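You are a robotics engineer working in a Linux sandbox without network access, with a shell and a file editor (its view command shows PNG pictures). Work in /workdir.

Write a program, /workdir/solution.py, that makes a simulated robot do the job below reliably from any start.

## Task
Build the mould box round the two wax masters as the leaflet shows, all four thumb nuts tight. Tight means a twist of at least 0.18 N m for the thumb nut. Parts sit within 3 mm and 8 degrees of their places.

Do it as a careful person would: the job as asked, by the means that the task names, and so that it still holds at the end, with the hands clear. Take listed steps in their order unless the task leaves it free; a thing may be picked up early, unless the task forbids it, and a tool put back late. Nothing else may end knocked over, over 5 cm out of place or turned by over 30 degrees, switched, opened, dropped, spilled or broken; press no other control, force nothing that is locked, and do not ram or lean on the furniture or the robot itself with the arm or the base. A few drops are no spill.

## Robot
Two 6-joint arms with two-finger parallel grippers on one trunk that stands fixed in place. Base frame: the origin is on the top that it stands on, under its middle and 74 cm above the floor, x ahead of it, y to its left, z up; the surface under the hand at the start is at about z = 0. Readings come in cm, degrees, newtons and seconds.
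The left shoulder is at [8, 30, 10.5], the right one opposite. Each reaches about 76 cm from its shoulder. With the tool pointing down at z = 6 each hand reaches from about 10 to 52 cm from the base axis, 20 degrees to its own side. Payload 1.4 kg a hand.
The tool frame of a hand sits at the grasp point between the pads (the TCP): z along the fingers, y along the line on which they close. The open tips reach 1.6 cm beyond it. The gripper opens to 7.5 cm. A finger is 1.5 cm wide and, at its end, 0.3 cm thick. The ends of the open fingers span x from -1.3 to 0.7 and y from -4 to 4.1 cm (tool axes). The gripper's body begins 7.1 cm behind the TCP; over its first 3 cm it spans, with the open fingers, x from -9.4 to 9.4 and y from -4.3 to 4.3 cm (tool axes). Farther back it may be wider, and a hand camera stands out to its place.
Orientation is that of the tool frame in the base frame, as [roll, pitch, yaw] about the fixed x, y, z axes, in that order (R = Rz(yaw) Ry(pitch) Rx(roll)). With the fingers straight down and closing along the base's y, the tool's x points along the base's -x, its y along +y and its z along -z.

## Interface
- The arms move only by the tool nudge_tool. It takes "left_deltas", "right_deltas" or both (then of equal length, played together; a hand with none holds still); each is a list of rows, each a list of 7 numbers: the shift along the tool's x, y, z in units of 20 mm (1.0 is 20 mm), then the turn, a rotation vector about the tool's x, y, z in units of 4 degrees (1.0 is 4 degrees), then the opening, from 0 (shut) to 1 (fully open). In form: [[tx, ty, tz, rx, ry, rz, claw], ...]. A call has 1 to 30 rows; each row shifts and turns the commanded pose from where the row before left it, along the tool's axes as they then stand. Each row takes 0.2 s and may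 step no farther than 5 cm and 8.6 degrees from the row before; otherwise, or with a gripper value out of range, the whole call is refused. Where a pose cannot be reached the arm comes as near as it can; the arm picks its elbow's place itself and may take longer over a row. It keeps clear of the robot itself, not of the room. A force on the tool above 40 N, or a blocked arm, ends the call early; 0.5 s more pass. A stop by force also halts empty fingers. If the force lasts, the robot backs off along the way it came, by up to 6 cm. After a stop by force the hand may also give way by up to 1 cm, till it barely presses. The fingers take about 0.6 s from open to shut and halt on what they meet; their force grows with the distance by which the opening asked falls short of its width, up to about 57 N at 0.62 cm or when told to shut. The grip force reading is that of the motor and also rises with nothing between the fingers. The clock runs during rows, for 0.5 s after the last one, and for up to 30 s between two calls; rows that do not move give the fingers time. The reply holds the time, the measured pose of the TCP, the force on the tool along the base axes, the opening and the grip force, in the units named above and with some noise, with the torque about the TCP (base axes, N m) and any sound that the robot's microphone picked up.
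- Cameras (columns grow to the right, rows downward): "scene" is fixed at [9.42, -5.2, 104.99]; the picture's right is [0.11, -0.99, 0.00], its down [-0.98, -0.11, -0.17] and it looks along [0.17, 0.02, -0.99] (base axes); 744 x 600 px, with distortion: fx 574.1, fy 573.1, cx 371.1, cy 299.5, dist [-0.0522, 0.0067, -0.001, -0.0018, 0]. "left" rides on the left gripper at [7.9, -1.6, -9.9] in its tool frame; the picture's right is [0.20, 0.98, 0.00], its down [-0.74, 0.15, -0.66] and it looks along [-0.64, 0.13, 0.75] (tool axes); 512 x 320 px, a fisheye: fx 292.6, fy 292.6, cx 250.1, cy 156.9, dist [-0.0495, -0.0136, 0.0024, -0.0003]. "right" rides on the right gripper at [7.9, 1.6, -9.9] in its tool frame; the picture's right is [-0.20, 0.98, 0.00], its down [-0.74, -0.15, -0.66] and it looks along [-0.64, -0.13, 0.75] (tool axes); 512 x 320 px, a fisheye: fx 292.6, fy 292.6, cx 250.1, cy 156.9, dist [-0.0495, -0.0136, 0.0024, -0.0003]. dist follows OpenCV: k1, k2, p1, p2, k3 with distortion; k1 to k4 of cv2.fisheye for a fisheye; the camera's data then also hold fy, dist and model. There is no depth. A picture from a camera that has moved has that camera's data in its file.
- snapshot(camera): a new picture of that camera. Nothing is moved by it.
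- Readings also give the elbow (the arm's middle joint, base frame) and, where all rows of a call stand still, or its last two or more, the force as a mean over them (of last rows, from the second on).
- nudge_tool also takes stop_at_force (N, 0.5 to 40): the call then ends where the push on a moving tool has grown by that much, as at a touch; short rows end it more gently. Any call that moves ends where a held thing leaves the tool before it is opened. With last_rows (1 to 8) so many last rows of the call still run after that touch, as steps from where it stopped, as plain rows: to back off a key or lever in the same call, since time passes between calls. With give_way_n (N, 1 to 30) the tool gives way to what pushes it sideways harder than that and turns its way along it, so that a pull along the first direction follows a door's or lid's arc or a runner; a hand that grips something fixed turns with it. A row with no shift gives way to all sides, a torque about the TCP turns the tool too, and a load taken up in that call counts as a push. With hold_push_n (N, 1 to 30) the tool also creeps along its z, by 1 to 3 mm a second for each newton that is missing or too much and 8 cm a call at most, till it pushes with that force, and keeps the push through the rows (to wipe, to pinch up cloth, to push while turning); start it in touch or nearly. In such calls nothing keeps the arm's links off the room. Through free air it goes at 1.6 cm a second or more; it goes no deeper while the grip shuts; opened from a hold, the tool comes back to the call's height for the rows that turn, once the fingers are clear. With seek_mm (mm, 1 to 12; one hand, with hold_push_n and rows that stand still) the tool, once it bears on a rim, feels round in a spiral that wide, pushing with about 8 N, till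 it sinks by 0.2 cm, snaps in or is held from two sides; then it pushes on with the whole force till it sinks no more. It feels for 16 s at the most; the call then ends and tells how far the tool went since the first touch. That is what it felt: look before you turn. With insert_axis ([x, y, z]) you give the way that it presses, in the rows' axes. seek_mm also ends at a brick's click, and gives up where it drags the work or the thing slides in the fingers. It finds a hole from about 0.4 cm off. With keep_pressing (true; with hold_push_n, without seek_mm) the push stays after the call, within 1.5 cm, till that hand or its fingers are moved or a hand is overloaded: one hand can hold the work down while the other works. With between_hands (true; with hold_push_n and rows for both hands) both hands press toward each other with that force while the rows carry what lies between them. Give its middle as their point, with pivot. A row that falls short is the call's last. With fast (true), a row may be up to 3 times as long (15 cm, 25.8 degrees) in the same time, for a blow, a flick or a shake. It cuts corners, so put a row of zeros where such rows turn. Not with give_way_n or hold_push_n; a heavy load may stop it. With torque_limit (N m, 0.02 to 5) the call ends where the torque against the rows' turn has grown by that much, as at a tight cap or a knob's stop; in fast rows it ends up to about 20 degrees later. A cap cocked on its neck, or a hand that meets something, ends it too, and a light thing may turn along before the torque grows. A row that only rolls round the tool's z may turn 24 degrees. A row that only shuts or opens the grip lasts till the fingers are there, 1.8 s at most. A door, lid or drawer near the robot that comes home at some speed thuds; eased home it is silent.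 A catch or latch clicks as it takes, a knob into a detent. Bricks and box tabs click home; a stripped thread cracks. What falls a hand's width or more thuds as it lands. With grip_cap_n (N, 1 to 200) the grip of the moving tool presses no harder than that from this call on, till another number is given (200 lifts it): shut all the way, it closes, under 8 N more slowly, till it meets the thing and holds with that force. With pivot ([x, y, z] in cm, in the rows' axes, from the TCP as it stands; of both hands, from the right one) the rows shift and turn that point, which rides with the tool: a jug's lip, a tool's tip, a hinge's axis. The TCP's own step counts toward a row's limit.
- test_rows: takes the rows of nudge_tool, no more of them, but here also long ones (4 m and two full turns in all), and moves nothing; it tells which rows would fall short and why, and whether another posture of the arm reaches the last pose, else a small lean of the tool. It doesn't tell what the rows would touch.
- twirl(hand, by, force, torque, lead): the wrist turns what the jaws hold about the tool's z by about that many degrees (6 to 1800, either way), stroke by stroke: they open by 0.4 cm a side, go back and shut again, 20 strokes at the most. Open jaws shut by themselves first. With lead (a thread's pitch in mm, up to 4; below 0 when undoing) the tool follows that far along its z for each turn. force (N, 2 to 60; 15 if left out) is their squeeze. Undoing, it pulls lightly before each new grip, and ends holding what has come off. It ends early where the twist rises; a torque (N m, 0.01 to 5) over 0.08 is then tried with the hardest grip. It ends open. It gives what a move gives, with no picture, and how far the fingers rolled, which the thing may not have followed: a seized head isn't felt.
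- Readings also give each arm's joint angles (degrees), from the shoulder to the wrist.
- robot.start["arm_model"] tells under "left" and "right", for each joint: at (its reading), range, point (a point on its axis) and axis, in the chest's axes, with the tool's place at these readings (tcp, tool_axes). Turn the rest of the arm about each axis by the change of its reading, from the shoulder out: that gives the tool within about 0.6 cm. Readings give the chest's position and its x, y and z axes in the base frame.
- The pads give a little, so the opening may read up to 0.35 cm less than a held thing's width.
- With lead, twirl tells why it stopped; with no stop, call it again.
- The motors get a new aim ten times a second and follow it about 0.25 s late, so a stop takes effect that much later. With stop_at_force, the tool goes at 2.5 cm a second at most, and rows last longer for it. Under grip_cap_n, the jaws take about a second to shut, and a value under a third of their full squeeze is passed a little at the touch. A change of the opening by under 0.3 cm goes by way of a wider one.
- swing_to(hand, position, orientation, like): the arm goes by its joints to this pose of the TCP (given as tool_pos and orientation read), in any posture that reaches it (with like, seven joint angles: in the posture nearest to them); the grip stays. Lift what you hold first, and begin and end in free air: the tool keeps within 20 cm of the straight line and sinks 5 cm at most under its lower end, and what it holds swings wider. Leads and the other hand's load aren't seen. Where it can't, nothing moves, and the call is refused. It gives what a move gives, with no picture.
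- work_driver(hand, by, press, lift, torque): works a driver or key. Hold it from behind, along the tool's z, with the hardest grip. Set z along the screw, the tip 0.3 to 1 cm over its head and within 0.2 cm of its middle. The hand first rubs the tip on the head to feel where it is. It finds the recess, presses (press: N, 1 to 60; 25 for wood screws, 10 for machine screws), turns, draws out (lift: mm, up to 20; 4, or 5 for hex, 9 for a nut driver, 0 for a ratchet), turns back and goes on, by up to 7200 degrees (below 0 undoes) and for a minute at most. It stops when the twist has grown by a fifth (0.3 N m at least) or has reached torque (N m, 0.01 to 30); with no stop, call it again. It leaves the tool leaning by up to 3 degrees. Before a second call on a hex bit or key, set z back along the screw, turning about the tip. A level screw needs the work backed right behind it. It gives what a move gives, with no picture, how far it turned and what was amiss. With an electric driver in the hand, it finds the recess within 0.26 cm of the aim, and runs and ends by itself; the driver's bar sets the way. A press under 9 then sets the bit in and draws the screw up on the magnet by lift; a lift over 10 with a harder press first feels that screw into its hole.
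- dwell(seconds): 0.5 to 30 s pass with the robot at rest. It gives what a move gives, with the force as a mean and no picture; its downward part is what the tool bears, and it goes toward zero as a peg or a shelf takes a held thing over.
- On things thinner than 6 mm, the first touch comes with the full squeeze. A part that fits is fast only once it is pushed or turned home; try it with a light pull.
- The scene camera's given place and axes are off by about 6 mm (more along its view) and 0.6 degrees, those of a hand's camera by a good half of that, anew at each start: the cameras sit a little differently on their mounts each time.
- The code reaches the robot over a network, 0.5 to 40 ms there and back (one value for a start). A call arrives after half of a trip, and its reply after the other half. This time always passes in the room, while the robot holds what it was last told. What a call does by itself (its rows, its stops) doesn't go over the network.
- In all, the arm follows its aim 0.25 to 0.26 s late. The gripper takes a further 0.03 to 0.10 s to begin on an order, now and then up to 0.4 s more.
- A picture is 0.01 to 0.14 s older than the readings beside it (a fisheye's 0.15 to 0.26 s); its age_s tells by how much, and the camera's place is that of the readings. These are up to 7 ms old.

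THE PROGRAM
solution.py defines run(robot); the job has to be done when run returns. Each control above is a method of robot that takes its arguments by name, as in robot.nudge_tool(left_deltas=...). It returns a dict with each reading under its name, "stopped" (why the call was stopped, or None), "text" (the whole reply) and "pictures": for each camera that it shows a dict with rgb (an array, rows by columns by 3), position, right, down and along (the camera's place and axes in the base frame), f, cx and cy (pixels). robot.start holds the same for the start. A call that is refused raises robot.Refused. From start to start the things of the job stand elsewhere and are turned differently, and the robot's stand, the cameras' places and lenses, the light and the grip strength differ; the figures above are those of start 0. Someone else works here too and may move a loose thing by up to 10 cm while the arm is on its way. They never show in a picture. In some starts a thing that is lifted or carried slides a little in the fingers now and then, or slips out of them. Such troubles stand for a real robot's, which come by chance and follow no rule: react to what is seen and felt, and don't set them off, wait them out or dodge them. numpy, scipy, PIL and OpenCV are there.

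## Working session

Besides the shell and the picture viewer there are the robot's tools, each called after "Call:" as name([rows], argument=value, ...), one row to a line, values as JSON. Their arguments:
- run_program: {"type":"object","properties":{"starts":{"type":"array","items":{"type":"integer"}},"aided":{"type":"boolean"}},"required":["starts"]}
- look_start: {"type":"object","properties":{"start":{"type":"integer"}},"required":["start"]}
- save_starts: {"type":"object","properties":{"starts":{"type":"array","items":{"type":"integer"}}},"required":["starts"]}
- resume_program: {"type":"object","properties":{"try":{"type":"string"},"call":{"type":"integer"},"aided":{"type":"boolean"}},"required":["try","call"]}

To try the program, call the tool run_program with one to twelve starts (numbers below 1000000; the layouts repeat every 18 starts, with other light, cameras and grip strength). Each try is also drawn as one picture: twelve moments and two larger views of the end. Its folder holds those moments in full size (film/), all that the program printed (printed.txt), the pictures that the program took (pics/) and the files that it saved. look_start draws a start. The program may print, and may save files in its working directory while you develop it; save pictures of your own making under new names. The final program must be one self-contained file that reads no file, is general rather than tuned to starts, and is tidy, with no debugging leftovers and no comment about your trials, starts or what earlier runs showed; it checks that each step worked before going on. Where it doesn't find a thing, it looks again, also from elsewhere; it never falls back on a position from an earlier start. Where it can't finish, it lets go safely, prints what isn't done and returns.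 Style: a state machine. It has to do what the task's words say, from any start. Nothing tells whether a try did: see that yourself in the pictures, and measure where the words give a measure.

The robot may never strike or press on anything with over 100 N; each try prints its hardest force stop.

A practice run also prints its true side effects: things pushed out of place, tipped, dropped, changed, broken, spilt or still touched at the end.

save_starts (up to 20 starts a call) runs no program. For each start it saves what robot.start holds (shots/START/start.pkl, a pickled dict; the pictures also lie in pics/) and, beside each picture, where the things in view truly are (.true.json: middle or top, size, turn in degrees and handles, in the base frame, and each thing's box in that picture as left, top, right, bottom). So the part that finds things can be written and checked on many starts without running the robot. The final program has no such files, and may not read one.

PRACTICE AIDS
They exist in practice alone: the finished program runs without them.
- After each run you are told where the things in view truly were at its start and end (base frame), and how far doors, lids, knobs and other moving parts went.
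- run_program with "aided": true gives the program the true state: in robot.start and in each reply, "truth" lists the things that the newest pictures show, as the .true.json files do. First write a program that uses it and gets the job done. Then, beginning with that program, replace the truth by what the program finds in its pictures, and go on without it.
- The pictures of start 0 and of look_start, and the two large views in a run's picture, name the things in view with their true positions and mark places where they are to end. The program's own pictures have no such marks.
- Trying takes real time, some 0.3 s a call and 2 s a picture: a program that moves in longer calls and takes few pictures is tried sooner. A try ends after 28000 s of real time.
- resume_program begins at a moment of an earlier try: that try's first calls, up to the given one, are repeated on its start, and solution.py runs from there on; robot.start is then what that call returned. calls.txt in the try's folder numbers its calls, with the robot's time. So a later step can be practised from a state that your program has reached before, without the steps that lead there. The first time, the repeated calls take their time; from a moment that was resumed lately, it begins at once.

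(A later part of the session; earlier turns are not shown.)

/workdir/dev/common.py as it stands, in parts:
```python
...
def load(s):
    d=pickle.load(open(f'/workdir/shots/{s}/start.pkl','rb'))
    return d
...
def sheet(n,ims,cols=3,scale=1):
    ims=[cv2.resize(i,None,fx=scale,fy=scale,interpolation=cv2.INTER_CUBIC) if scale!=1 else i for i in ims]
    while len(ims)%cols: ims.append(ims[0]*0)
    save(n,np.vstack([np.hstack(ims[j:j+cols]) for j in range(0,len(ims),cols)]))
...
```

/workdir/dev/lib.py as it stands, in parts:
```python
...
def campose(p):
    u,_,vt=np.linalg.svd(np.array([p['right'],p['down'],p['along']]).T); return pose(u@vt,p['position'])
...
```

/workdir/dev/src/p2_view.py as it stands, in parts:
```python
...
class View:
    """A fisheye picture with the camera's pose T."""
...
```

```bash
cd /workdir; cat dev/src/p5_plan.py; echo -----------; cat dev/exp.py; echo ------; cat dev/lib.py dev/rec.py dev/common.py; echo -----; cat solution.py
```

```text
# ======================================================================================
# The kinds of things, and how they are gripped
# ======================================================================================

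@dataclass(eq=False)
class Kind:
    name: str
    boxes: list
    edges: object = None
    folds: int = 2                  # in so many turns about its z it is the same
    holds: list = ()                # poses of the tool in its frame, each with a cost
    width: float = 0.0              # between the pads
    room: float = 2.0               # by which the fingers stand wider on the way in
    squeeze: float = 30.0
    rise: float = 7.5               # above its seat, where it clears what it is put on


@dataclass(eq=False)
class Thing:
    kind: Kind
    T: np.ndarray

    @property
    def boxes(self):
        return [box.at(self.T) for box in self.kind.boxes]


def holds_at(places, tilts, best):
    return [(tool_pose(p, yaw, tilt), cost + abs(tilt - best) / 25) for p, yaw, cost in places for tilt in tilts]


def wall_kind(name, length):
    places = [((3.3 - length / 2, 0, 4.1), 0, 0)]
    return Kind(name, [block(length, 0.4, 0, 4.4)], wall_edges(length, False), 2, holds_at(places, TILTS, 15), 0.4, 1.6, 40, 5.4)


def frame_kind():
    places = [((x, y, 1.0), 0, abs(x) / 3) for x in (0, -2) for y in (4.2, -4.2)]
    return Kind("frame", FRAME_BARS, frame_edges, 2, holds_at(places, TILTS, 15), 2.0, 1.8, 50, 3.0)


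TILTS = (0, 10, 20, 30, 38, 45)
POST = Kind("post", [block(2.2, 2.2, 0, 4.5)], post_edges, 4, holds_at([((0, 0, 3.6), 0, 0), ((0, 0, 2.6), 0, 0.4)], TILTS, 10), 2.2)
ROSE = Kind("rose", [drum(3.7, 0, 2.6)], rose_edges, 24, holds_at([((0, 0, 2.2), 0, 0)], TILTS, 10), 3.6, squeeze=30)
DAISY = Kind("daisy", [drum(3.8, 0, 2.2)], daisy_edges, 24, holds_at([((0, 0, 2.1), 0, 0)], TILTS, 10), 3.7, squeeze=30)
NUT = Kind("nut", [drum(2.5, 0, 1.6)], nut_edges, 24, holds_at([((0, 0, 1.9), 0, 0)], TILTS, 0), 2.5, squeeze=20, rise=2.5)
LONG_WALL, SHORT_WALL = wall_kind("long wall", 10.5), wall_kind("short wall", 6.5)
FRAME = frame_kind()


# ======================================================================================
# Planning
# ======================================================================================

def hand_points(side, gap):
    """Points on the surface of the gripper and of its camera, in the tool's frame."""
    points = []
    for z in (1.62, 1.2, 0.6, 0, -0.6, -1.2, -1.9, -2.6, -3.3, -4, -4.7):
        back = np.interp(z, (-4.6, -3.5, -2.2, 1.4, 1.62), (-9, -6, -4, -0.8, -0.3))
        thick = np.interp(z, (-4.6, -0.97, 1.62), (2.25, 0.73, 0.31))
        points += [(x, sign * (gap / 2 + y), z) for x in np.linspace(back, 0.5, int((0.5 - back) / 0.8) + 2)
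                   for sign in (-1, 1) for y in (0, thick)]
    points += [(x, y, -5.5) for x in np.linspace(-9.4, 0.6, 10) for y in np.linspace(-4.6, 4.6, 9)]
    points += [(x, y, z) for x in (-9.4, -4.4, 0.6) for y in (-4.6, 0, 4.6) for z in (-8, -11, -15, -20)]
    camera = Box(pose(None, (8.6, -1.6 * SIDES[side], -10.6)), np.full(3, 1.6)).points(1.6)
    return np.vstack([points, camera, [(x, -0.2 * x * SIDES[side], -10.5) for x in (2, 3.5, 5, 6.5)]])


def clearance(points, boxes):
    """The least distance of points from boxes and from the table, up to 3 cm."""
    low, high = points.min(axis=0) - 3, points.max(axis=0) + 3
    least = min(3.0, points[:, 2].min() + 0.5)
    for box in boxes:
        extent = np.abs(box.T[:3, :3]) @ box.half
        if np.all(box.T[:3, 3] + extent > low) and np.all(box.T[:3, 3] - extent < high):
            least = min(least, box.distance(points).min())
    return least


def backed(T, way):
    return T @ pose(None, (0, 0, -way))


def strain(side, poses, hand, boxes):
    """A cost for how near the poses come to the joints' limits and to the boxes; infinite if too near."""
    margin = 15.0
    for T in poses:
        margin = min(margin, joints_for(side, T)[1])
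        if margin < 3:
            return np.inf
    room = min(clearance(apply(T, hand), boxes) for T in poses)
    return np.inf if room < 0.15 else 6 / margin + 0.5 / min(room, 1.5)


def ways_to(q0, q1):
    """Ways between two postures, first the straight one, then higher, wider and nearer arcs."""
    share = np.linspace(0, 1, 49)[:, None]
    yield q0 + (q1 - q0) * share
    level = q0 + (q1 - q0) * (1 - np.cos(np.pi * np.clip((share - 0.08) / 0.84, 0, 1))) / 2
    height = np.sin(np.pi * np.minimum(np.minimum(share, 1 - share) / 0.5, 0.5))
    for shoulder, elbow in ((4, 0), (8, 0), (13, 0), (0, -12), (0, -25), (20, 8), (30, 20), (45, 35)):
        yield np.clip(level + height * rad([0, -shoulder, elbow, 0, 0, 0]), JOINT_LOW + 0.01, JOINT_HIGH - 0.01)


def paced(side, way, pace=4.0):
    """Joint angles along a way, one set a row."""
    tools = [links(side, q)[-1] for q in way]
    steps = np.array([step_between(A, B) for A, B in zip(tools, tools[1:])])
    rows = np.r_[0, np.cumsum(np.maximum(norm(steps[:, :3], axis=1) / pace, deg(norm(steps[:, 3:], axis=1)) / 7.5) + 1e-6)]
    speed = np.minimum(1, np.minimum(*[np.arange(1, int(rows[-1]) + 5)[::k] for k in (1, -1)]) / 3.5)
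    at = np.cumsum(speed) / speed.sum() * rows[-1]
    return np.array([np.interp(at, rows, joint) for joint in way.T]).T


def way_between(arm, T, points, boxes, wanted=1.3):
    """Joint angles on which the points of the tool's frame reach the pose T clear of the boxes, or None."""
    goal, margin = arm.joints(T)
    if margin < 0:
        return None

    def room(tool, q):
        return min(clearance(apply(tool, points), boxes), upper_arm_room(arm.side, q, tool) + wanted)

    ends = [(room(tool, q), tool[:3, 3]) for tool, q in ((arm.T, arm.q), (T, goal))]
    best, least_lack = None, np.inf
    for way in ways_to(arm.q, goal):
        lack = 0.0
        for q in way:
            tool = arm.calibration.tool(arm.side, q, arm.play)
            need = min(wanted, *(free - 0.1 + 0.2 * norm(tool[:3, 3] - place) for free, place in ends))
            free = room(tool, q)
            lack = max(lack, need - free if free > min(need - 0.15, 0.4) else np.inf)
            if lack >= least_lack:
                break
        else:
            best, least_lack = way, lack
            if lack == 0:
                break
    return None if best is None else paced(arm.side, best)
-----------
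from common import *
from lib import *
from b1 import things
from rec import Rec
FIXED=[block(8,8,0,100),block(9,20,0,0.6,6,30),block(9,20,0,.6,6,-30),drum(11,0,12,6,30),drum(11,0,12,6,-30),block(200,10,0,100,0,60)]
def viewpoint(target,yaw,tilt,distance,off=26):
    R=tool_pose((0,0,0),yaw,tilt)[:3,:3]
    return pose(R,target-R@(np.array([7.9,0,-9.9])+distance*np.array([-np.sin(rad(off)),0,np.cos(rad(off))])))
class J:
    def __init__(s,robot,start,plate):
        s.robot=Rec(robot); s.robot.job=s; s.calibration=Calibration(); s.calibration.guess_plate(upright(*plate),.01,.01)
        s.arms={h:Arm(s.robot,h,s.calibration) for h in SIDES}; s.things=things(start); s.placed=[]; s.held={h:None for h in SIDES}
    def boxes(s,but=()):
        return FIXED+[b.at(s.calibration.plate) for b in PLATE_BOXES]+[b for t in s.things if t not in but for b in t.boxes]
    def travel(s,a,T):
        pts=hand_points(a.side,a.gap); H=s.held[a.side]
        if H: pts=np.vstack([pts]+[b.at(H.T).points() for b in H.kind.boxes])
        w=way_between(a,T,pts,s.boxes())
        if w is None: raise Exception('no way')
        return a.follow(w)
    def extra(s,eye):
        ps=[t for t in s.placed if t.kind is POST]; out=[]
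        for t in ps:
            T=inv(s.calibration.plate)@t.T; T=upright(*np.round(T[:2,3]),PLATE_TOP); e=turned(post_edges(apply(inv(T),eye)),T); out.append(e[unhidden(e[:,:3],eye,[drum(.6,6.1,STUD_TOP,*T[:2,3])])])
        return out if ps else [shank_edges(eye)]
    def save(s):
        r=s.robot; s.robot=None
        for a in s.arms.values(): a.robot=None
        for t in s.things+[h for h in s.held.values() if h]: t.kind=t.kind.name if t.kind.edges else t.kind
        n=r.base+len(r.log); pickle.dump(s,open('ckpt%d.pkl'%n,'wb')); s.attach(r); print('ckpt',n)
    def attach(s,r):
        s.robot=r; r.job=s
        for a in s.arms.values(): a.robot=r
        for t in s.things+[h for h in s.held.values() if h]: t.kind=KINDS.get(t.kind,t.kind)
    def sight(s,a,search=0,model=None,hiders=()):
        v=a.view(); c=s.calibration; H=s.held[a.side]
        if H:
            for b in H.kind.boxes: v.cover(b.points(9),a.T@H.T)
        full=model or (lambda eye: np.vstack([plate_edges(eye),stud_edges(eye)]+s.extra(eye)))
        T0=a.T; f=fit_edges(v,full,c.plate,c.plate_doubt(a.side,a.q,a.play)*4,search=search,reaches=(10,7,5,3,2,2) if search else (4,3,2,2),hiders=[b for t in s.things for b in t.boxes])
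        if f.agreement>.55: c.learn(a.side,a.q,a.play,f)
        d=a.T[:3,3]-T0[:3,3]
        if s.robot.tag!='cal': print('  sight %.2f n%d'%(f.agreement,f.count),d,deg(step_between(T0,a.T)[3:]))
        return v
    def calibrate(s,a,n=6):
        s.robot.tag='mount'; print('mount',a.find_mount(),a.mount[:3,3]); c=s.calibration; s.robot.tag='cal'
        C=[viewpoint(c.plate[:3,3]+Z,yaw,tilt,d) for yaw in range(-150,151,20) for tilt in (0,12,24,36) for d in (21,26)]
        C=[(T,a.joints(T)[0]) for T in C if T[2,3]>11.5 and a.joints(T)[1]>5]
        for k in range(n):
            T,q=max(C,key=lambda e:np.linalg.slogdet(c.plate_doubt(a.side,e[1],a.play))[1]-(8 if k==0 else 1)*np.abs(e[1]-a.q).max())
            s.travel(a,T); s.sight(a,24 if k<4 else 10)
    def park(s,a): s.travel(a,tool_pose((26,36*SIDES[a.side],17),0,12))
    def options(s,a,t,G,seat=False):
        K=t.kind; out=[]; bx=s.boxes([t])
        for k in range(K.folds):
            P=t.T@pose(rz(2*np.pi*k/K.folds)); T=P@G
            if seat: cost=strain(a.side,[moved(T,K.rise*Z),T],hand_points(a.side,K.width+.8),[b for b in bx if norm(b.T[:2,3]-P[:2,3])>.2])
            else: cost=strain(a.side,[T,backed(T,6),backed(T,3),moved(backed(T,4),2*Z)],hand_points(a.side,K.width+K.room),bx)
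            out.append((cost+.2*abs(joints_for(a.side,T)[0][5]),P))
        return min(out,key=lambda e:e[0])
    def plan(s,a,t,seat):
        best=(np.inf,)
        for G,c in t.kind.holds:
            c1,P1=s.options(a,t,G)
            if c1==np.inf: continue
            c2,P2=s.options(a,Thing(t.kind,seat),G,True) if seat is not None else (0,None)
            if c+c1+c2<best[0]: best=(c+c1+c2,G,P1,P2)
        return best
def miss(a,T): 
    return np.r_[a.T[:3,3]-T[:3,3],deg(T[:3,:3]@step_between(T,a.T)[3:])]
def fmt(T): return '%s tilt%s'%(T[:3,3],deg(T[:2,2]))
class K(J):
    def locate(s,a,t,search=10,v=None):
        v=v or a.view(); starts=[t.T@pose(rz(rad(d))) for d in (range(0,72,18) if t.kind is ROSE and search else [0])]
        f=max((fit_edges(v,t.kind.edges,upright(*S[:2,3],t.level,heading(S)),spread([.5,.5,.1],[.3,.3,10 if t.kind is ROSE else 3]),search=search,reaches=(5,3,2,2),start=S) for S in starts),key=lambda f:f.agreement)
        print('  locate %.2f'%f.agreement,f.T[:3,3]-t.T[:3,3])
        if f.agreement>.4: t.T=upright(*f.T[:3,3],heading(f.T))
    def inhand(s,a,v):
        H=s.held[a.side]; A=carry_over(H.T)
        f=fit_edges(v,H.kind.edges,a.T@H.gripped,A@spread([.15,.05,.06] if 'wall' in H.kind.name else [.12,.05,.12],[.7,3,4 if H.kind is ROSE else .7])@A.T,reaches=(5,3,2,2),start=a.T@H.T); N=inv(a.T)@f.T
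        d=step_between(np.eye(4),N@inv(H.gripped)); print('  inhand %.2f'%f.agreement,d[:3],deg(d[3:]))
        if f.agreement>.4: H.T=N
    def pick(s,a,t,seat):
        Kd=t.kind; cost,G,P,S=s.plan(a,t,seat); print(Kd.name,a.side,'cost %.1f tilt %d'%(cost,180-lean(G))); s.robot.tag=Kd.name+' hover'
        T=P@G; t.level=t.T[2,3]; P0=P
        def aim(): 
            d=heading(P0)-heading(t.T); k=2*np.pi/Kd.folds; return t.T@pose(rz(np.round(d/k)*k if Kd.folds<9 else d))
        a.set_gap(Kd.width+Kd.room); s.travel(a,backed(T,6)); a.settle(backed(T,6),within=.2,tries=2); s.locate(a,t); T=aim()@G
        a.slide(T); a.settle(T,within=.1,tries=2); s.robot.tag=Kd.name+' at'; s.locate(a,t,0); T=aim()@G; a.settle(T,within=.1,tries=2)
        H=inv(a.T)@aim(); turn=inv(aim())@t.T; a.set_gap(0,grip_cap_n=Kd.squeeze); a.send([a.command]*4)
        print('  gap',a.gap,'force',a.reply[a.side+'_grasp_force'],'off',(H@G)[:3,3]); 
        D=H@G; H=pose(ry(np.arctan2(D[0,2],D[2,2])),[D[0,3],0,D[2,3]])@inv(G)
        assert abs(a.gap-Kd.width)<.4
        s.things.remove(t); s.held[a.side]=Thing(Kd,H@turn); s.held[a.side].gripped=H@turn; S=S@turn; s.robot.tag=Kd.name+' lifted'
        U=moved(a.T,2*Z); a.follow([a.joints(P)[0] for P in straight(a.T,U,1)+straight(U,backed(U,4))]); s.inhand(a,a.view())
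        return S
    def hover(s,a,S,up):
        H=s.held[a.side]; s.robot.tag=H.kind.name+' over'
        s.travel(a,moved(S@inv(H.T),H.kind.rise*Z))
        if up!=H.kind.rise: a.slide(moved(S@inv(H.T),up*Z))
        rel=inv(s.calibration.plate)@S; v=s.sight(a); s.inhand(a,a.view()); S=s.calibration.plate@rel
        n=len(s.robot.log); a.settle(moved(S@inv(H.T),up*Z),H.T[:3,3]); print('  settled',len(s.robot.log)-n,fmt(inv(S)@a.T@H.T)); return S
    def state(s,a,S,w):
        print('  ',w,fmt(inv(S)@a.T@s.held[a.side].T),a.reply[a.side+'_ft_force'],'gap',a.gap)
    def release(s,a,S):
        H=s.held[a.side]; s.robot.tag=H.kind.name+' down'; a.picture(); a.set_gap(H.kind.width+.9); s.held[a.side]=None
        t=Thing(H.kind,S); s.things.append(t); s.placed.append(t); a.slide(moved(a.T,H.kind.rise*Z)); s.robot.tag=H.kind.name+' placed'; a.picture()
    def bring(s,a,t,seat,up):
        S=s.pick(a,t,s.calibration.plate@seat); S=s.hover(a,S,up); H=s.held[a.side]
        st=a.slide(moved(S@inv(H.T),-.6*Z),pace=.5,stop_at_force=8); s.state(a,S,'down')
        if (inv(S)@a.T@H.T)[2,3]>.3:
            s.robot.tag=H.kind.name+' stuck'; a.picture()
            a.send([a.command]*3,hold_push_n=10,seek_mm=4,insert_axis=(-a.read[2,:3]).tolist()); s.state(a,S,'seek')
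        s.release(a,S)

    def wall(s,a,t,seat):
        S=s.pick(a,t,s.calibration.plate@seat); S=s.hover(a,S,5.4); H=s.held[a.side]; half=H.kind.boxes[0].half[0]
        e=np.sign((inv(S)@a.T)[0,0]) or 1; corner=np.array([e*half,0,0])
        def at(inset,z,tilt): return S@pose(None,corner+[-e*inset,0,z])@pose(ry(e*tilt))@pose(None,-corner)@inv(H.T)
        tilt=.95/(2*half)
        for i in (.19,.07,.3,.19):
            pt=apply(H.T,corner)
            a.lead(a.T,[at(i,4.95,tilt)]); ok=a.settle(at(i,4.95,tilt),pt,within=.06)
            a.steer(at(i,4.95,tilt),[at(i,z,tilt) for z in (4.6,4.25,3.9)],pt); print('   corner',apply(inv(S)@a.T@H.T,corner)-corner); s.robot.tag='wall corner'; a.picture()
            a.lead(at(i,3.9,tilt),[at(-.35,3.9,tilt)]); print('   push',apply(inv(S)@a.T@H.T,corner)-corner)
            a.steer(at(-.35,3.9,tilt),[at(-.35,3.9,tilt*.4),at(-.35,3.7,0),at(0,3.2,0)],pt,0); s.state(a,S,'in')
            if (inv(S)@a.T@H.T)[2,3]<3.95: break
            a.slide(moved(a.T,1.2*Z)); s.inhand(a,a.view())
        else: raise Exception('stuck')
        a.lead(at(0,3.2,0),[at(0,z,0) for z in np.linspace(2.9,-.7,9)]); s.state(a,S,'down')
        assert (inv(S)@a.T@H.T)[2,3]<.3
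        s.release(a,S)
    def peg(s,a,t,seat,entry,release=True):
        S=s.pick(a,t,s.calibration.plate@seat); S=s.hover(a,S,entry+.5); H=s.held[a.side]
        at=lambda z: moved(S,z*Z)@inv(H.T)
        a.steer(at(entry+.5),[at(entry+z) for z in (.2,-.1,-.4)],H.T[:3,3]); s.state(a,S,'entry'); s.robot.tag=H.kind.name+' entry'; a.picture()
        if not release: return S
        a.lead(at(entry-.4),[at(entry-.9)]); s.state(a,S,'in')
        assert (inv(S)@a.T@H.T)[2,3]<entry-.3
        a.lead(at(entry-.9),[at(z) for z in np.linspace(entry-1,-.7,7)]); s.state(a,S,'down')
        assert (inv(S)@a.T@H.T)[2,3]<.3
        s.release(a,S)
KINDS={k.name:k for k in (ROSE,DAISY,POST,NUT,LONG_WALL,SHORT_WALL,FRAME)}
def resume(robot,run,n):
    import glob
    j=pickle.load(open(glob.glob('/workdir/runs/%s*/ckpt%d.pkl'%(run,n))[0],'rb')); r=Rec(robot); r.base=n; j.attach(r); return j
------
import glob,os
for _f in sorted(glob.glob('/workdir/dev/src/p*.py')):
    exec(compile(open(_f).read(),_f,'exec'))
np.set_printoptions(precision=2,suppress=True,linewidth=200)
def read(r,h): return pose(Rotation.from_euler('xyz',r[h+'_orientation'],degrees=True).as_matrix(),r[h+'_tool_pos'])
def campose(p):
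    u,_,vt=np.linalg.svd(np.array([p['right'],p['down'],p['along']]).T); return pose(u@vt,p['position'])
def show(v,sc=3,gam=.7): return cv2.resize((255*(v.rgb/255.)**gam).astype(np.uint8),None,fx=sc,fy=sc,interpolation=cv2.INTER_CUBIC)
def dots(im,uv,sc,col=(255,0,0),r=1):
    for u in (np.reshape(uv,(-1,2))+.5)*sc-.5:
        if np.abs(u).max()<9000: cv2.circle(im,(int(round(u[0])),int(round(u[1]))),r,col,-1)
    return im
def crop(im,uv,sc,w,h=None):
    h=h or w; u=(np.array(uv)*sc).astype(int); im=np.pad(im,((h,h),(w,w),(0,0))); u=np.clip(u,0,[im.shape[1]-2*w,im.shape[0]-2*h])
    return im[u[1]+h//2:u[1]+h//2+h,u[0]+w//2:u[0]+w//2+w]
def vw(e,cover=True):
    v=View(e['pic'],e['T']@e['mount'])
    if cover:
        for hl in finger_hulls(e['gap']): v.cover(hl,e['T'])
    return v
def rect(v,T,z,half,n=480,grid=.5,gam=.7):
    g=np.linspace(-half,half,n); P=np.stack(np.meshgrid(g,-g),-1); P=np.dstack([P,np.full((n,n),z)])
    uv=v.project(P,T).astype(np.float32); im=cv2.remap((255*(v.rgb/255.)**gam).astype(np.uint8),uv[...,0],uv[...,1],cv2.INTER_CUBIC)
    for a in np.arange(-int(half/grid),int(half/grid)+1)*grid:
        for b in np.arange(-int(half/grid),int(half/grid)+1)*grid:
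            cv2.circle(im,(int((a/half+1)/2*(n-1)),int((b/half+1)/2*(n-1))),2 if a==0 or b==0 else 1,(255,0,0),-1)
    return im
def overlay(v,model,T,w=320,sc=2.5,hiders=()):
    im=show(v,sc); o=Outline(v,model,T,hiders)
    if len(o.uv):
        q,tr=o.find(2.5); ok=(tr>.5)&(norm(q-o.uv,axis=1)<1.2)
        dots(im,o.uv[ok],sc,(255,0,255)); dots(im,o.uv[~ok],sc,(0,255,255))
    return crop(im,o.uv.mean(0) if len(o.uv) else (256,160),sc,w)
"""development only: wraps the robot and logs every call"""
import pickle,numpy as np
class Rec:
    def __init__(s,robot): s.r=robot; s.start=robot.start; s.Refused=robot.Refused; s.log=[]; s.tag=''; s.job=None; s.loud=True; s.base=0
    def __getattr__(s,n):
        f=getattr(s.r,n)
        def g(**k):
            r=f(**k); e=dict(n=s.base+len(s.log)+1,call=n,args=k,r=r,tag=s.tag); s.log.append(e)
            if n=='snapshot' and s.job is not None and k['camera'] in s.job.arms:
                a=s.job.arms[k['camera']]; e.update(pic=r['pictures'][a.side],h=a.side,T=a.T,mount=a.mount,gap=a.gap,q=a.q,play=a.play,plate=s.job.calibration.plate,held=(lambda H:H and (H.kind.name,H.T))(s.job.held[a.side]),things=[(t.kind.name,t.T) for t in s.job.things])
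            if n!='snapshot' and s.loud:
                extra=[l for l in r['text'].split('\n') if not any(l.startswith(p) for p in ('clock','left_','right_','chest','stops so far','left joints','right joints'))]
                extra=[l for l in extra if not l.startswith('stopped')]
                if (r.get('stopped') and 'as much as' not in r['stopped']) or extra: print('  >>',e['n'],str(r.get('stopped'))[:60],'|',' '.join(extra)[:400])
            return r
        return g
    def dump(s,**k): pickle.dump(s.log,open('log.pkl','wb')); pickle.dump(k,open('state.pkl','wb'))
import pickle, json, numpy as np, cv2
from PIL import Image
def load(s):
    d=pickle.load(open(f'/workdir/shots/{s}/start.pkl','rb'))
    return d
def truth(s,c='scene'):
    return json.load(open(f'/workdir/shots/{s}/pics/000_{c}.true.json'))['things']
def save(n,im): Image.fromarray(im).save('/workdir/v/'+n+'.png')
def sheet(n,ims,cols=3,scale=1):
    ims=[cv2.resize(i,None,fx=scale,fy=scale,interpolation=cv2.INTER_CUBIC) if scale!=1 else i for i in ims]
    while len(ims)%cols: ims.append(ims[0]*0)
    save(n,np.vstack([np.hstack(ims[j:j+cols]) for j in range(0,len(ims),cols)]))
def log(run):
    import glob
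    return pickle.load(open(glob.glob(f'/workdir/runs/{run}*/log.pkl')[0],'rb'))
-----
import sys; sys.path.insert(0,'/workdir/dev')
from exp import *
import time
def run(robot):
    j=resume(robot,'020',391); L,R=j.arms['left'],j.arms['right']; j.robot.base=397
    try:
        a=L; a.claw=1; a.adopt(j.robot.dwell(seconds=.5)); S=j.calibration.plate@upright(-4,6,6.9); H=j.held['left']
        t=time.time()
        r=j.robot.twirl(hand='left',by=720,force=15,lead=1.3,torque=.25); a.adopt(r)
        print(r['clock'],time.time()-t); j.state(a,S,'twirl'); print(deg(a.q)); j.robot.tag='twirl'; a.picture()
        T=tool_pose(S[:3,3]+1.9*Z,deg(heading(a.T))+180); a.set_gap(3.5); a.slide(T); a.settle(T); j.save()
        a.set_gap(0,grip_cap_n=200); a.send([a.command]*4); T0=a.T; out=[]
        for k in list(range(3,40,3))+list(range(36,-1,-6)):
            a.lead(T0@pose(rz(rad(out[-1][0] if out else 0))),[T0@pose(rz(rad(k)))]); r=a.reply
            out.append((k,deg(step_between(T0,a.T)[5]),r['left_ft_torque'][2],*r['left_ft_force'][:2],a.gap))
        print(np.array(out)); a.set_gap(4); a.picture()
    finally: j.robot.dump(x=j.calibration.x)
```

```bash
cd /workdir; cat dev/b1.py; echo ----; cat dev/c6.py; echo; cat shots/0/pics/*scene*.true.json | python3 -c "
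import json,sys
d=json.load(sys.stdin)
print(type(d))
for t in (d if isinstance(d,list) else d.get('things',d)): print(t)
" | cut -c1-260
```

```text
from common import *
from lib import *
import time
def kind_of(n):
    for k,K in (('rose',ROSE),('daisy',DAISY),('post',POST),('nut',NUT),('long',LONG_WALL),('short',SHORT_WALL)):
        if k in n: return K
    if n=='blue top frame': return FRAME
def things(s):
    T={}
    for c in ('scene','left','right'):
        for t in truth(s,c): T[(t['name'],tuple(t['centre']))]=t
    out=[]
    for t in T.values():
        K=kind_of(t['name']); P=upright(*t['centre'][:2],t['foot_top_z'][0],rad(t['yaw']))
        if K: out.append(Thing(K,P))
        elif t['name']=='wall rest': out.append(Thing(Kind('rest',[block(13,16.5,0,1.8)]),P))
    return out
if __name__=='__main__':
  # placements over the plate's range
  for cx,cy in ((32.5,-17),(32.5,-5.5),(32.5,0),(32.5,4.5),(32.5,8)):
    P=upright(cx,cy); B=[b.at(P) for b in PLATE_BOXES]
    ms=[drum(3.8,1.2,3.8,*p).at(P) for p in PINS]; ps=[block(2.2,2.2,1.2,5.7,*p).at(P) for p in STUDS]
    print('plate',cx,cy)
    for K,seats,bx in ((POST,[upright(*p,1.2) for p in STUDS],ms),(LONG_WALL,[upright(x,0,1.2,np.pi/2) for x in(4,-4)],ms+ps),(SHORT_WALL,[upright(0,y,1.2) for y in(6,-6)],ms+ps),(FRAME,[upright(0,0,5.7,np.pi/2)],ps),(NUT,[upright(*p,6.5) for p in STUDS],[])):
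        line_=K.name
        for S in seats:
            line_+=' |'
            for h in SIDES:
                hand=hand_points(h,K.width+.8); ok=set()
                bb=[b for b in B+bx if K in (LONG_WALL,SHORT_WALL,FRAME) or norm(b.T[:2,3]-(P@S)[:2,3])>.1]
                for G,c in (K.holds if K is not NUT else K.holds[:1]):
                    for k in range(K.folds):
                        T=P@S@pose(rz(2*np.pi*k/K.folds))@G
                        if strain(h,[moved(T,K.rise*Z),T],hand,bb)<9: ok.add(round(180-lean(G)) if K is not NUT else k)
                line_+=' %s:%s'%(h[0],('%d-%d'%(min(ok),max(ok)) if K is not NUT else len(ok)) if ok else '--')
        print('  ',line_)
----
from common import *
from lib import *
import itertools
st=load(0); pic=st['pictures']['left']; mount=inv(read(st,'left'))@campose(pic)
v=View(pic,mount)
for h in finger_hulls(7.5): v.cover(h,np.eye(4),8)
v.open[:14]=0; v.open[-14:]=0; v.open[:,:14]=0; v.open[:,-14:]=0
cells=np.array([(x,y,2) for x in np.arange(5,66,3) for y in np.arange(-7,51,3) if not (x<13 and 19<y<41) and not (x>55 and y<25) and np.hypot(x,y)>6],float)
hand=hand_points('left',7.5); C=[]
for x,y,z,yaw,tilt,roll in itertools.product((14,20,26,32,38),(0,6,12,18,24,30,36),(16,21,26),range(-120,121,30),(-30,-15,0,15),(-30,-15,0,15,30)):
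    T=tool_pose((x,y,z),yaw,tilt,roll); q,m=joints_for('left',T)
    if m<9: continue
    P=apply(T,hand)
    if (P[:,0]-.25*np.maximum(P[:,2]-10,0)).max()>47 or P[:,1].max()>49 or P[:,2].min()<13 or np.hypot(P[:,0],P[:,1]).min()<10: continue
    eye=(T@mount)[:3,3]; d=cells-eye; r=norm(d,axis=1); ok=v.shows(v.project(cells,inv(T)))&(r<50)&(-d[:,2]/r>.55)
    F=links('left',q); pts=np.vstack([np.linspace(a,b,8) for a,b in ((F[0][:3,3]*[1,1,0],F[1][:3,3]),(F[1][:3,3],F[2][:3,3]),(F[2][:3,3],F[3][:3,3]))])-eye
    u=d/r[:,None]; t=np.clip(u@pts.T,0,r[:,None]); ok&=(norm(pts[None]-t[...,None]*u[:,None],axis=2).min(1)>6)
    C.append(((x,y,z,yaw,tilt,roll),ok,q,ok*(1.4-r/50)))
print(len(C),len(cells)); n=np.zeros(len(cells)); OK=np.array([c[3] for c in C])
import random
def best(k,base):
    sel=[]
    for it in range(k*4):
        if len(sel)==k: sel.pop(0)
        n=base+sum((C[i][1] for i in sel),np.zeros(len(cells))); sc=OK@(0.12**n)
        for i in sel+old: sc-=0.5*sc*np.array([np.abs(c[2]-C[i][2]).max()<.5 for c in C])
        sel.append(int(sc.argmax()))
    return sel
old=[]
for k in (4,3):
    sel=best(k,n); old+=sel
    for i in sel: n+=C[i][1]; print(C[i][0],deg(C[i][2]).round(),C[i][1].sum())
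    print('unseen',(n==0).sum(),'once',(n==1).sum(),cells[n==0][:,:2].astype(int).tolist())

<class 'dict'>
{'name': 'red master rose', 'centre': [17.4, -8.1, 1.3], 'size': [3.7, 3.6, 2.6], 'yaw': -2.0, 'tilt': 0, 'foot_top_z': [0.0, 2.6], 'box': [377, 342, 399, 364]}
{'name': 'yellow master daisy', 'centre': [12.5, -15.7, 1.1], 'size': [3.8, 3.7, 2.2], 'yaw': 34.0, 'tilt': 0, 'foot_top_z': [0.0, 2.2], 'box': [417, 374, 438, 397]}
{'name': 'grooved post', 'centre': [17.3, 9.1, 2.3], 'size': [2.2, 2.2, 4.5], 'yaw': -145.0, 'tilt': 0, 'foot_top_z': [0.0, 4.5], 'box': [283, 335, 302, 353]}
{'name': 'grooved post', 'centre': [45.5, 30.2, 2.3], 'size': [2.2, 2.2, 4.5], 'yaw': -26.0, 'tilt': 0, 'foot_top_z': [0.0, 4.5], 'box': [191, 174, 211, 191]}
{'name': 'grooved post', 'centre': [21.4, 17.2, 2.3], 'size': [2.2, 2.2, 4.5], 'yaw': 58.0, 'tilt': 0, 'foot_top_z': [0.0, 4.5], 'box': [240, 308, 262, 328]}
{'name': 'grooved post', 'centre': [33.0, 22.6, 2.3], 'size': [2.2, 2.2, 4.5], 'yaw': 36.0, 'tilt': 0, 'foot_top_z': [0.0, 4.5], 'box': [220, 242, 241, 263]}
{'name': 'long amber wall', 'centre': [49.4, -28.6, 3.0], 'size': [10.5, 0.4, 4.4], 'yaw': -95.0, 'tilt': 0, 'foot_top_z': [0.8, 5.2], 'box': [484, 185, 522, 200]}
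{'name': 'long amber wall', 'centre': [45.2, -28.2, 3.0], 'size': [10.5, 0.4, 4.4], 'yaw': -95.0, 'tilt': 0, 'foot_top_z': [0.8, 5.2], 'box': [480, 205, 540, 225]}
{'name': 'short amber wall', 'centre': [41.0, -27.8, 3.0], 'size': [6.5, 0.4, 4.4], 'yaw': -95.0, 'tilt': 0, 'foot_top_z': [0.8, 5.2], 'box': [487, 229, 526, 244]}
{'name': 'short amber wall', 'centre': [36.8, -27.4, 3.0], 'size': [6.5, 0.4, 4.4], 'yaw': -95.0, 'tilt': 0, 'foot_top_z': [0.8, 5.2], 'box': [483, 252, 523, 265]}
{'name': 'blue top frame', 'centre': [48.6, 5.7, 1.6], 'size': [14.4, 10.4, 0.8], 'yaw': -89.0, 'tilt': 0, 'foot_top_z': [1.2, 2.0], 'box': [290, 154, 371, 214]}
{'name': 'thumb nut', 'centre': [25.0, 30.7, 0.8], 'size': [2.5, 2.5, 1.6], 'yaw': 26.0, 'tilt': 0, 'foot_top_z': [0.0, 1.6], 'box': [175, 285, 191, 299]}
{'name': 'thumb nut', 'centre': [14.0, 21.5, 0.8], 'size': [2.5, 2.5, 1.6], 'yaw': 131.0, 'tilt': 0, 'foot_top_z': [0.0, 1.6], 'box': [215, 349, 231, 363]}
{'name': 'thumb nut', 'centre': [28.6, 7.4, 0.8], 'size': [2.5, 2.5, 1.6], 'yaw': -34.0, 'tilt': 0, 'foot_top_z': [0.0, 1.6], 'box': [303, 278, 317, 293]}
{'name': 'thumb nut', 'centre': [32.4, 14.2, 0.8], 'size': [2.5, 2.5, 1.6], 'yaw': -156.0, 'tilt': 0, 'foot_top_z': [0.0, 1.6], 'box': [268, 255, 283, 269]}
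{'name': 'wall rest', 'centre': [43.1, -28.0, 0.9], 'size': [13.0, 16.5, 1.8], 'yaw': -95.0, 'tilt': 0, 'foot_top_z': [0.0, 1.8], 'box': [464, 183, 541, 279]}
```

View /workdir/start0/pics/000_scene.png

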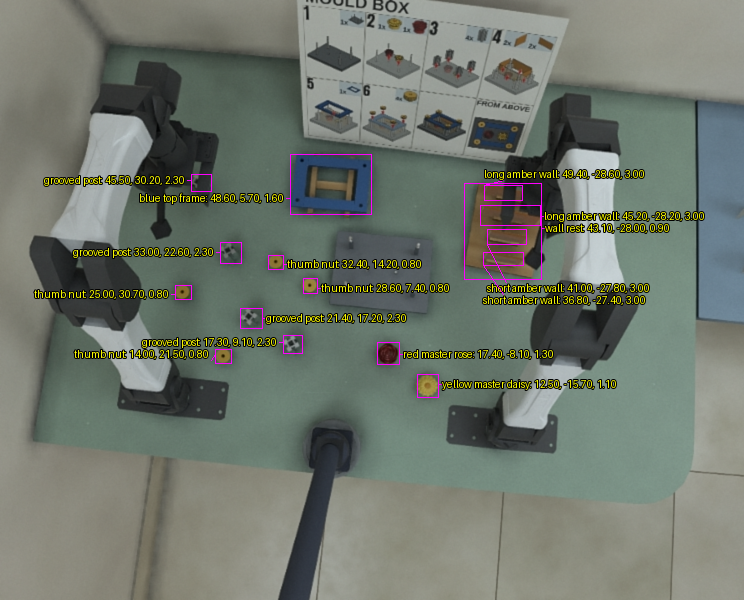

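```bash
cd /workdir/dev; cat > d1.py <<'E'
from common import *
ims=[]
for s in range(18):
    st=load(s); ims.append(cv2.resize(st['pictures']['left']['rgb'],(320,200),interpolation=cv2.INTER_AREA))
sheet('a',ims,5)
E
python3 d1.py; cat ../shots/0/pics/000_scene.true.json | python3 -c "
import json,sys
d=json.load(sys.stdin)
print(d.keys())
for t in d['things'][16:]: print(t)
"|cut -c1-250; ls ../shots
```

```text
dict_keys(['time_s', 'things'])
0
1
10
11
12
13
14
15
16
17
2
3
4
5
6
7
8
9
```

View /workdir/v/a.png

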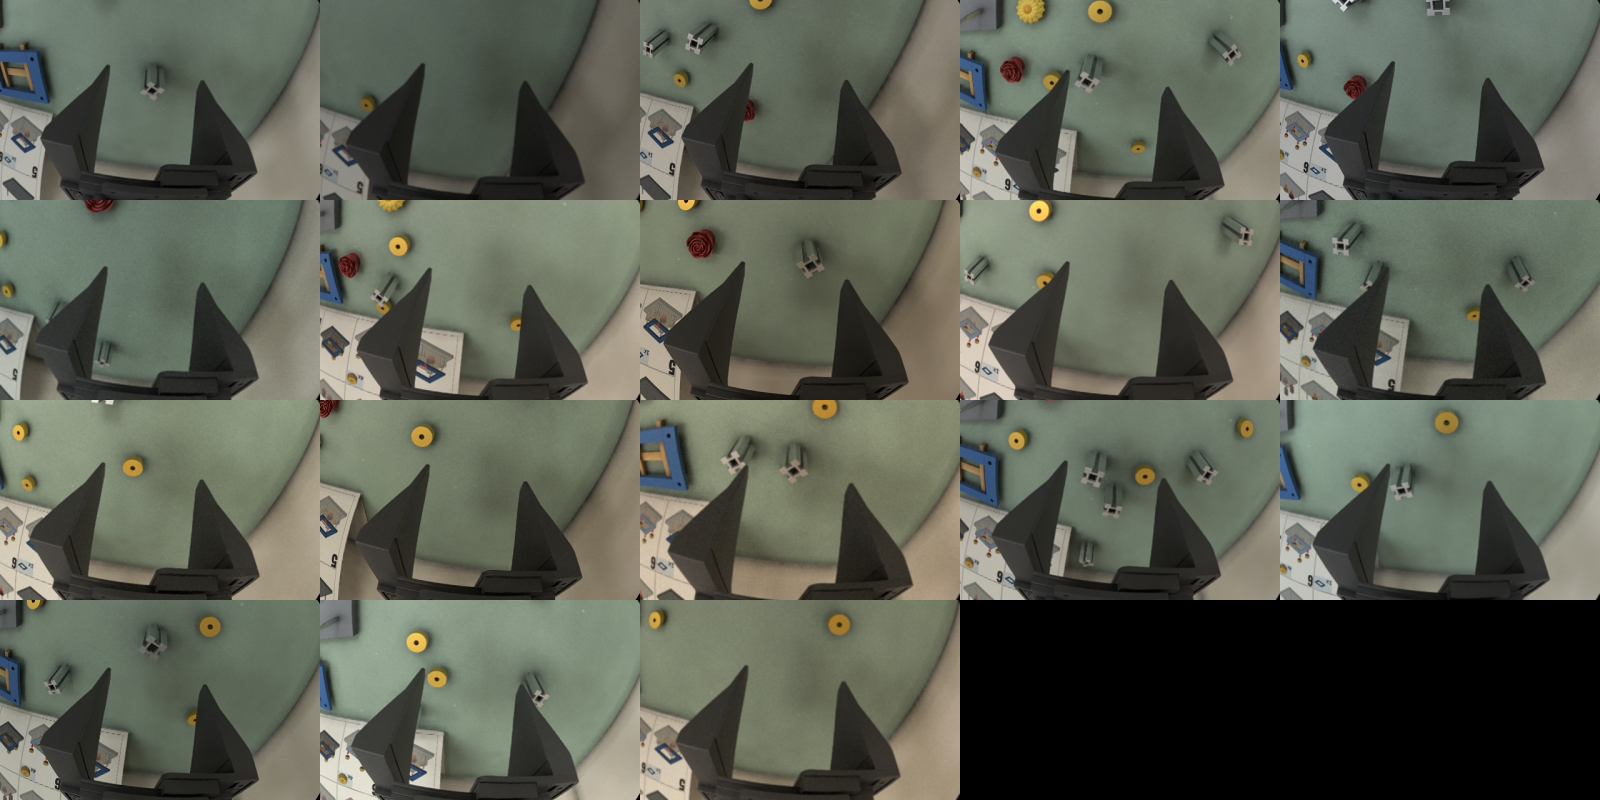

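```bash
cd /workdir; ls runs | tail -5; ls runs/019*; ls runs/019*/pics | head -8; ls runs/019*/pics | wc -l; head -5 runs/019*/calls.txt | cut -c1-200; du -sh runs; df -h . | tail -1; python3 - <<'E'
import sys; sys.path.insert(0,'dev')
from common import *
for s in range(18):
    st=load(s); print(s,st['left_tool_pos'],st['left_orientation'],st['right_tool_pos'],st['right_orientation'])
E
```

```text
017_start0
018_start0
019_start0
020_start0
021_start0
calls.txt
ckpt335.pkl
ckpt368.pkl
film
film.png
log.pkl
pics
printed.txt
solution.py
state.pkl
208_right.json
208_right.png
213_right.json
213_right.png
219_right.json
219_right.png
222_right.json
222_right.png
84
1 0.1 s snapshot
2 4.4 s nudge_tool
3 4.4 s snapshot
4 8.9 s nudge_tool
5 9.0 s snapshot
570M	runs
/dev/vda        252G  2.1G   80G   3% /
0 [39.75, 29.66, 11.28] [-179.7, -1.1, -180.0] [39.91, -29.65, 11.92] [179.8, -1.5, -179.8]
1 [39.89, 29.64, 11.19] [-179.7, -0.8, -179.9] [18.79, -63.0, 11.78] [-178.9, -0.1, 179.7]
2 [39.78, 29.61, 11.23] [-179.6, -1.1, 179.9] [39.88, -29.64, 11.91] [179.8, -1.6, -180.0]
3 [39.79, 29.63, 11.23] [-179.7, -1.0, 180.0] [39.87, -29.65, 11.9] [179.7, -1.8, -180.0]
4 [39.73, 29.63, 11.23] [-179.7, -1.2, 180.0] [39.9, -29.72, 11.88] [179.9, -1.5, 179.7]
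5 [39.92, 29.62, 10.71] [-179.7, -0.7, 180.0] [39.65, -29.69, 12.54] [179.8, -2.0, -180.0]
6 [39.87, 29.66, 11.06] [-179.7, -0.8, 180.0] [39.9, -29.66, 11.69] [179.7, -1.6, 180.0]
7 [39.77, 29.67, 11.18] [-179.6, -1.0, -179.9] [18.78, -52.9, 11.84] [-179.5, -0.1, 179.9]
8 [39.85, 29.59, 11.26] [-179.6, -0.9, -180.0] [39.82, -29.59, 11.93] [179.6, -1.7, -179.9]
9 [39.72, 29.67, 11.83] [-179.8, -1.2, -179.9] [39.93, -29.62, 11.9] [179.8, -1.5, 179.6]
10 [39.7, 29.63, 11.27] [-179.7, -1.2, 179.9] [39.93, -29.64, 11.89] [179.7, -1.6, 179.9]
11 [39.74, 29.62, 10.23] [-179.6, -1.0, 180.0] [40.02, -29.68, 11.65] [179.8, -1.4, 179.8]
12 [39.69, 29.66, 11.2] [-179.8, -1.3, -179.9] [39.85, -29.65, 11.89] [179.7, -1.8, -180.0]
13 [39.71, 29.6, 11.01] [-179.6, -1.1, 180.0] [39.97, -29.69, 11.68] [179.7, -1.4, -180.0]
14 [39.79, 29.65, 11.23] [-179.7, -1.0, -179.8] [39.89, -29.64, 11.89] [179.7, -1.8, 179.9]
15 [39.83, 29.65, 11.23] [-179.7, -0.7, -179.9] [39.88, -29.71, 11.89] [179.6, -1.6, -179.0]
16 [39.86, 29.69, 11.29] [-179.8, -0.8, -179.8] [39.83, -29.67, 11.98] [179.7, -1.8, 179.8]
17 [39.86, 29.61, 11.18] [-179.6, -0.8, 180.0] [39.85, -29.67, 11.9] [179.7, -1.9, 179.9]
```

```bash
cd /workdir/dev; cat > d2.py <<'E'
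from common import *
from lib import *
ims=[]
for s,h in ((3,'left'),(8,'left'),(16,'left'),(12,'right'),(5,'right'),(4,'right'),(13,'left'),(6,'left')):
    st=load(s); pic=st['pictures'][h]; v=View(pic,campose(pic))
    c=v.colour; g=c[...,1]; m=g>np.percentile(g,60); ref=np.median(c[m],0); print(s,h,ref,'finger',np.median(c[230:260,120:150].reshape(-1,3),0)-ref)
    d=c-ref
    im=np.hstack([pic['rgb']]+[cv2.applyColorMap(np.clip(128+k*d[...,i],0,255).astype(np.uint8),cv2.COLORMAP_JET)[...,::-1] for i,k in ((1,250),(2,120))])
    ims.append(cv2.resize(im,None,fx=.55,fy=.55,interpolation=cv2.INTER_AREA))
sheet('a',ims,2)
E
python3 d2.py
```

```text
3 left [4.79 0.24 0.03] finger [-0.83 -0.13  0.08]
8 left [4.84 0.21 0.09] finger [-0.81 -0.12  0.08]
16 left [4.95 0.25 0.04] finger [-0.85 -0.13  0.07]
12 right [4.95 0.24 0.12] finger [-0.85 -0.18  0.03]
5 right [4.87 0.22 0.02] finger [-1.16 -0.16  0.05]
4 right [ 5.01  0.2  -0.02] finger [-0.76 -0.19  0.03]
13 left [4.78 0.23 0.04] finger [-0.88 -0.13  0.08]
6 left [4.87 0.22 0.08] finger [-0.83 -0.15  0.07]
```

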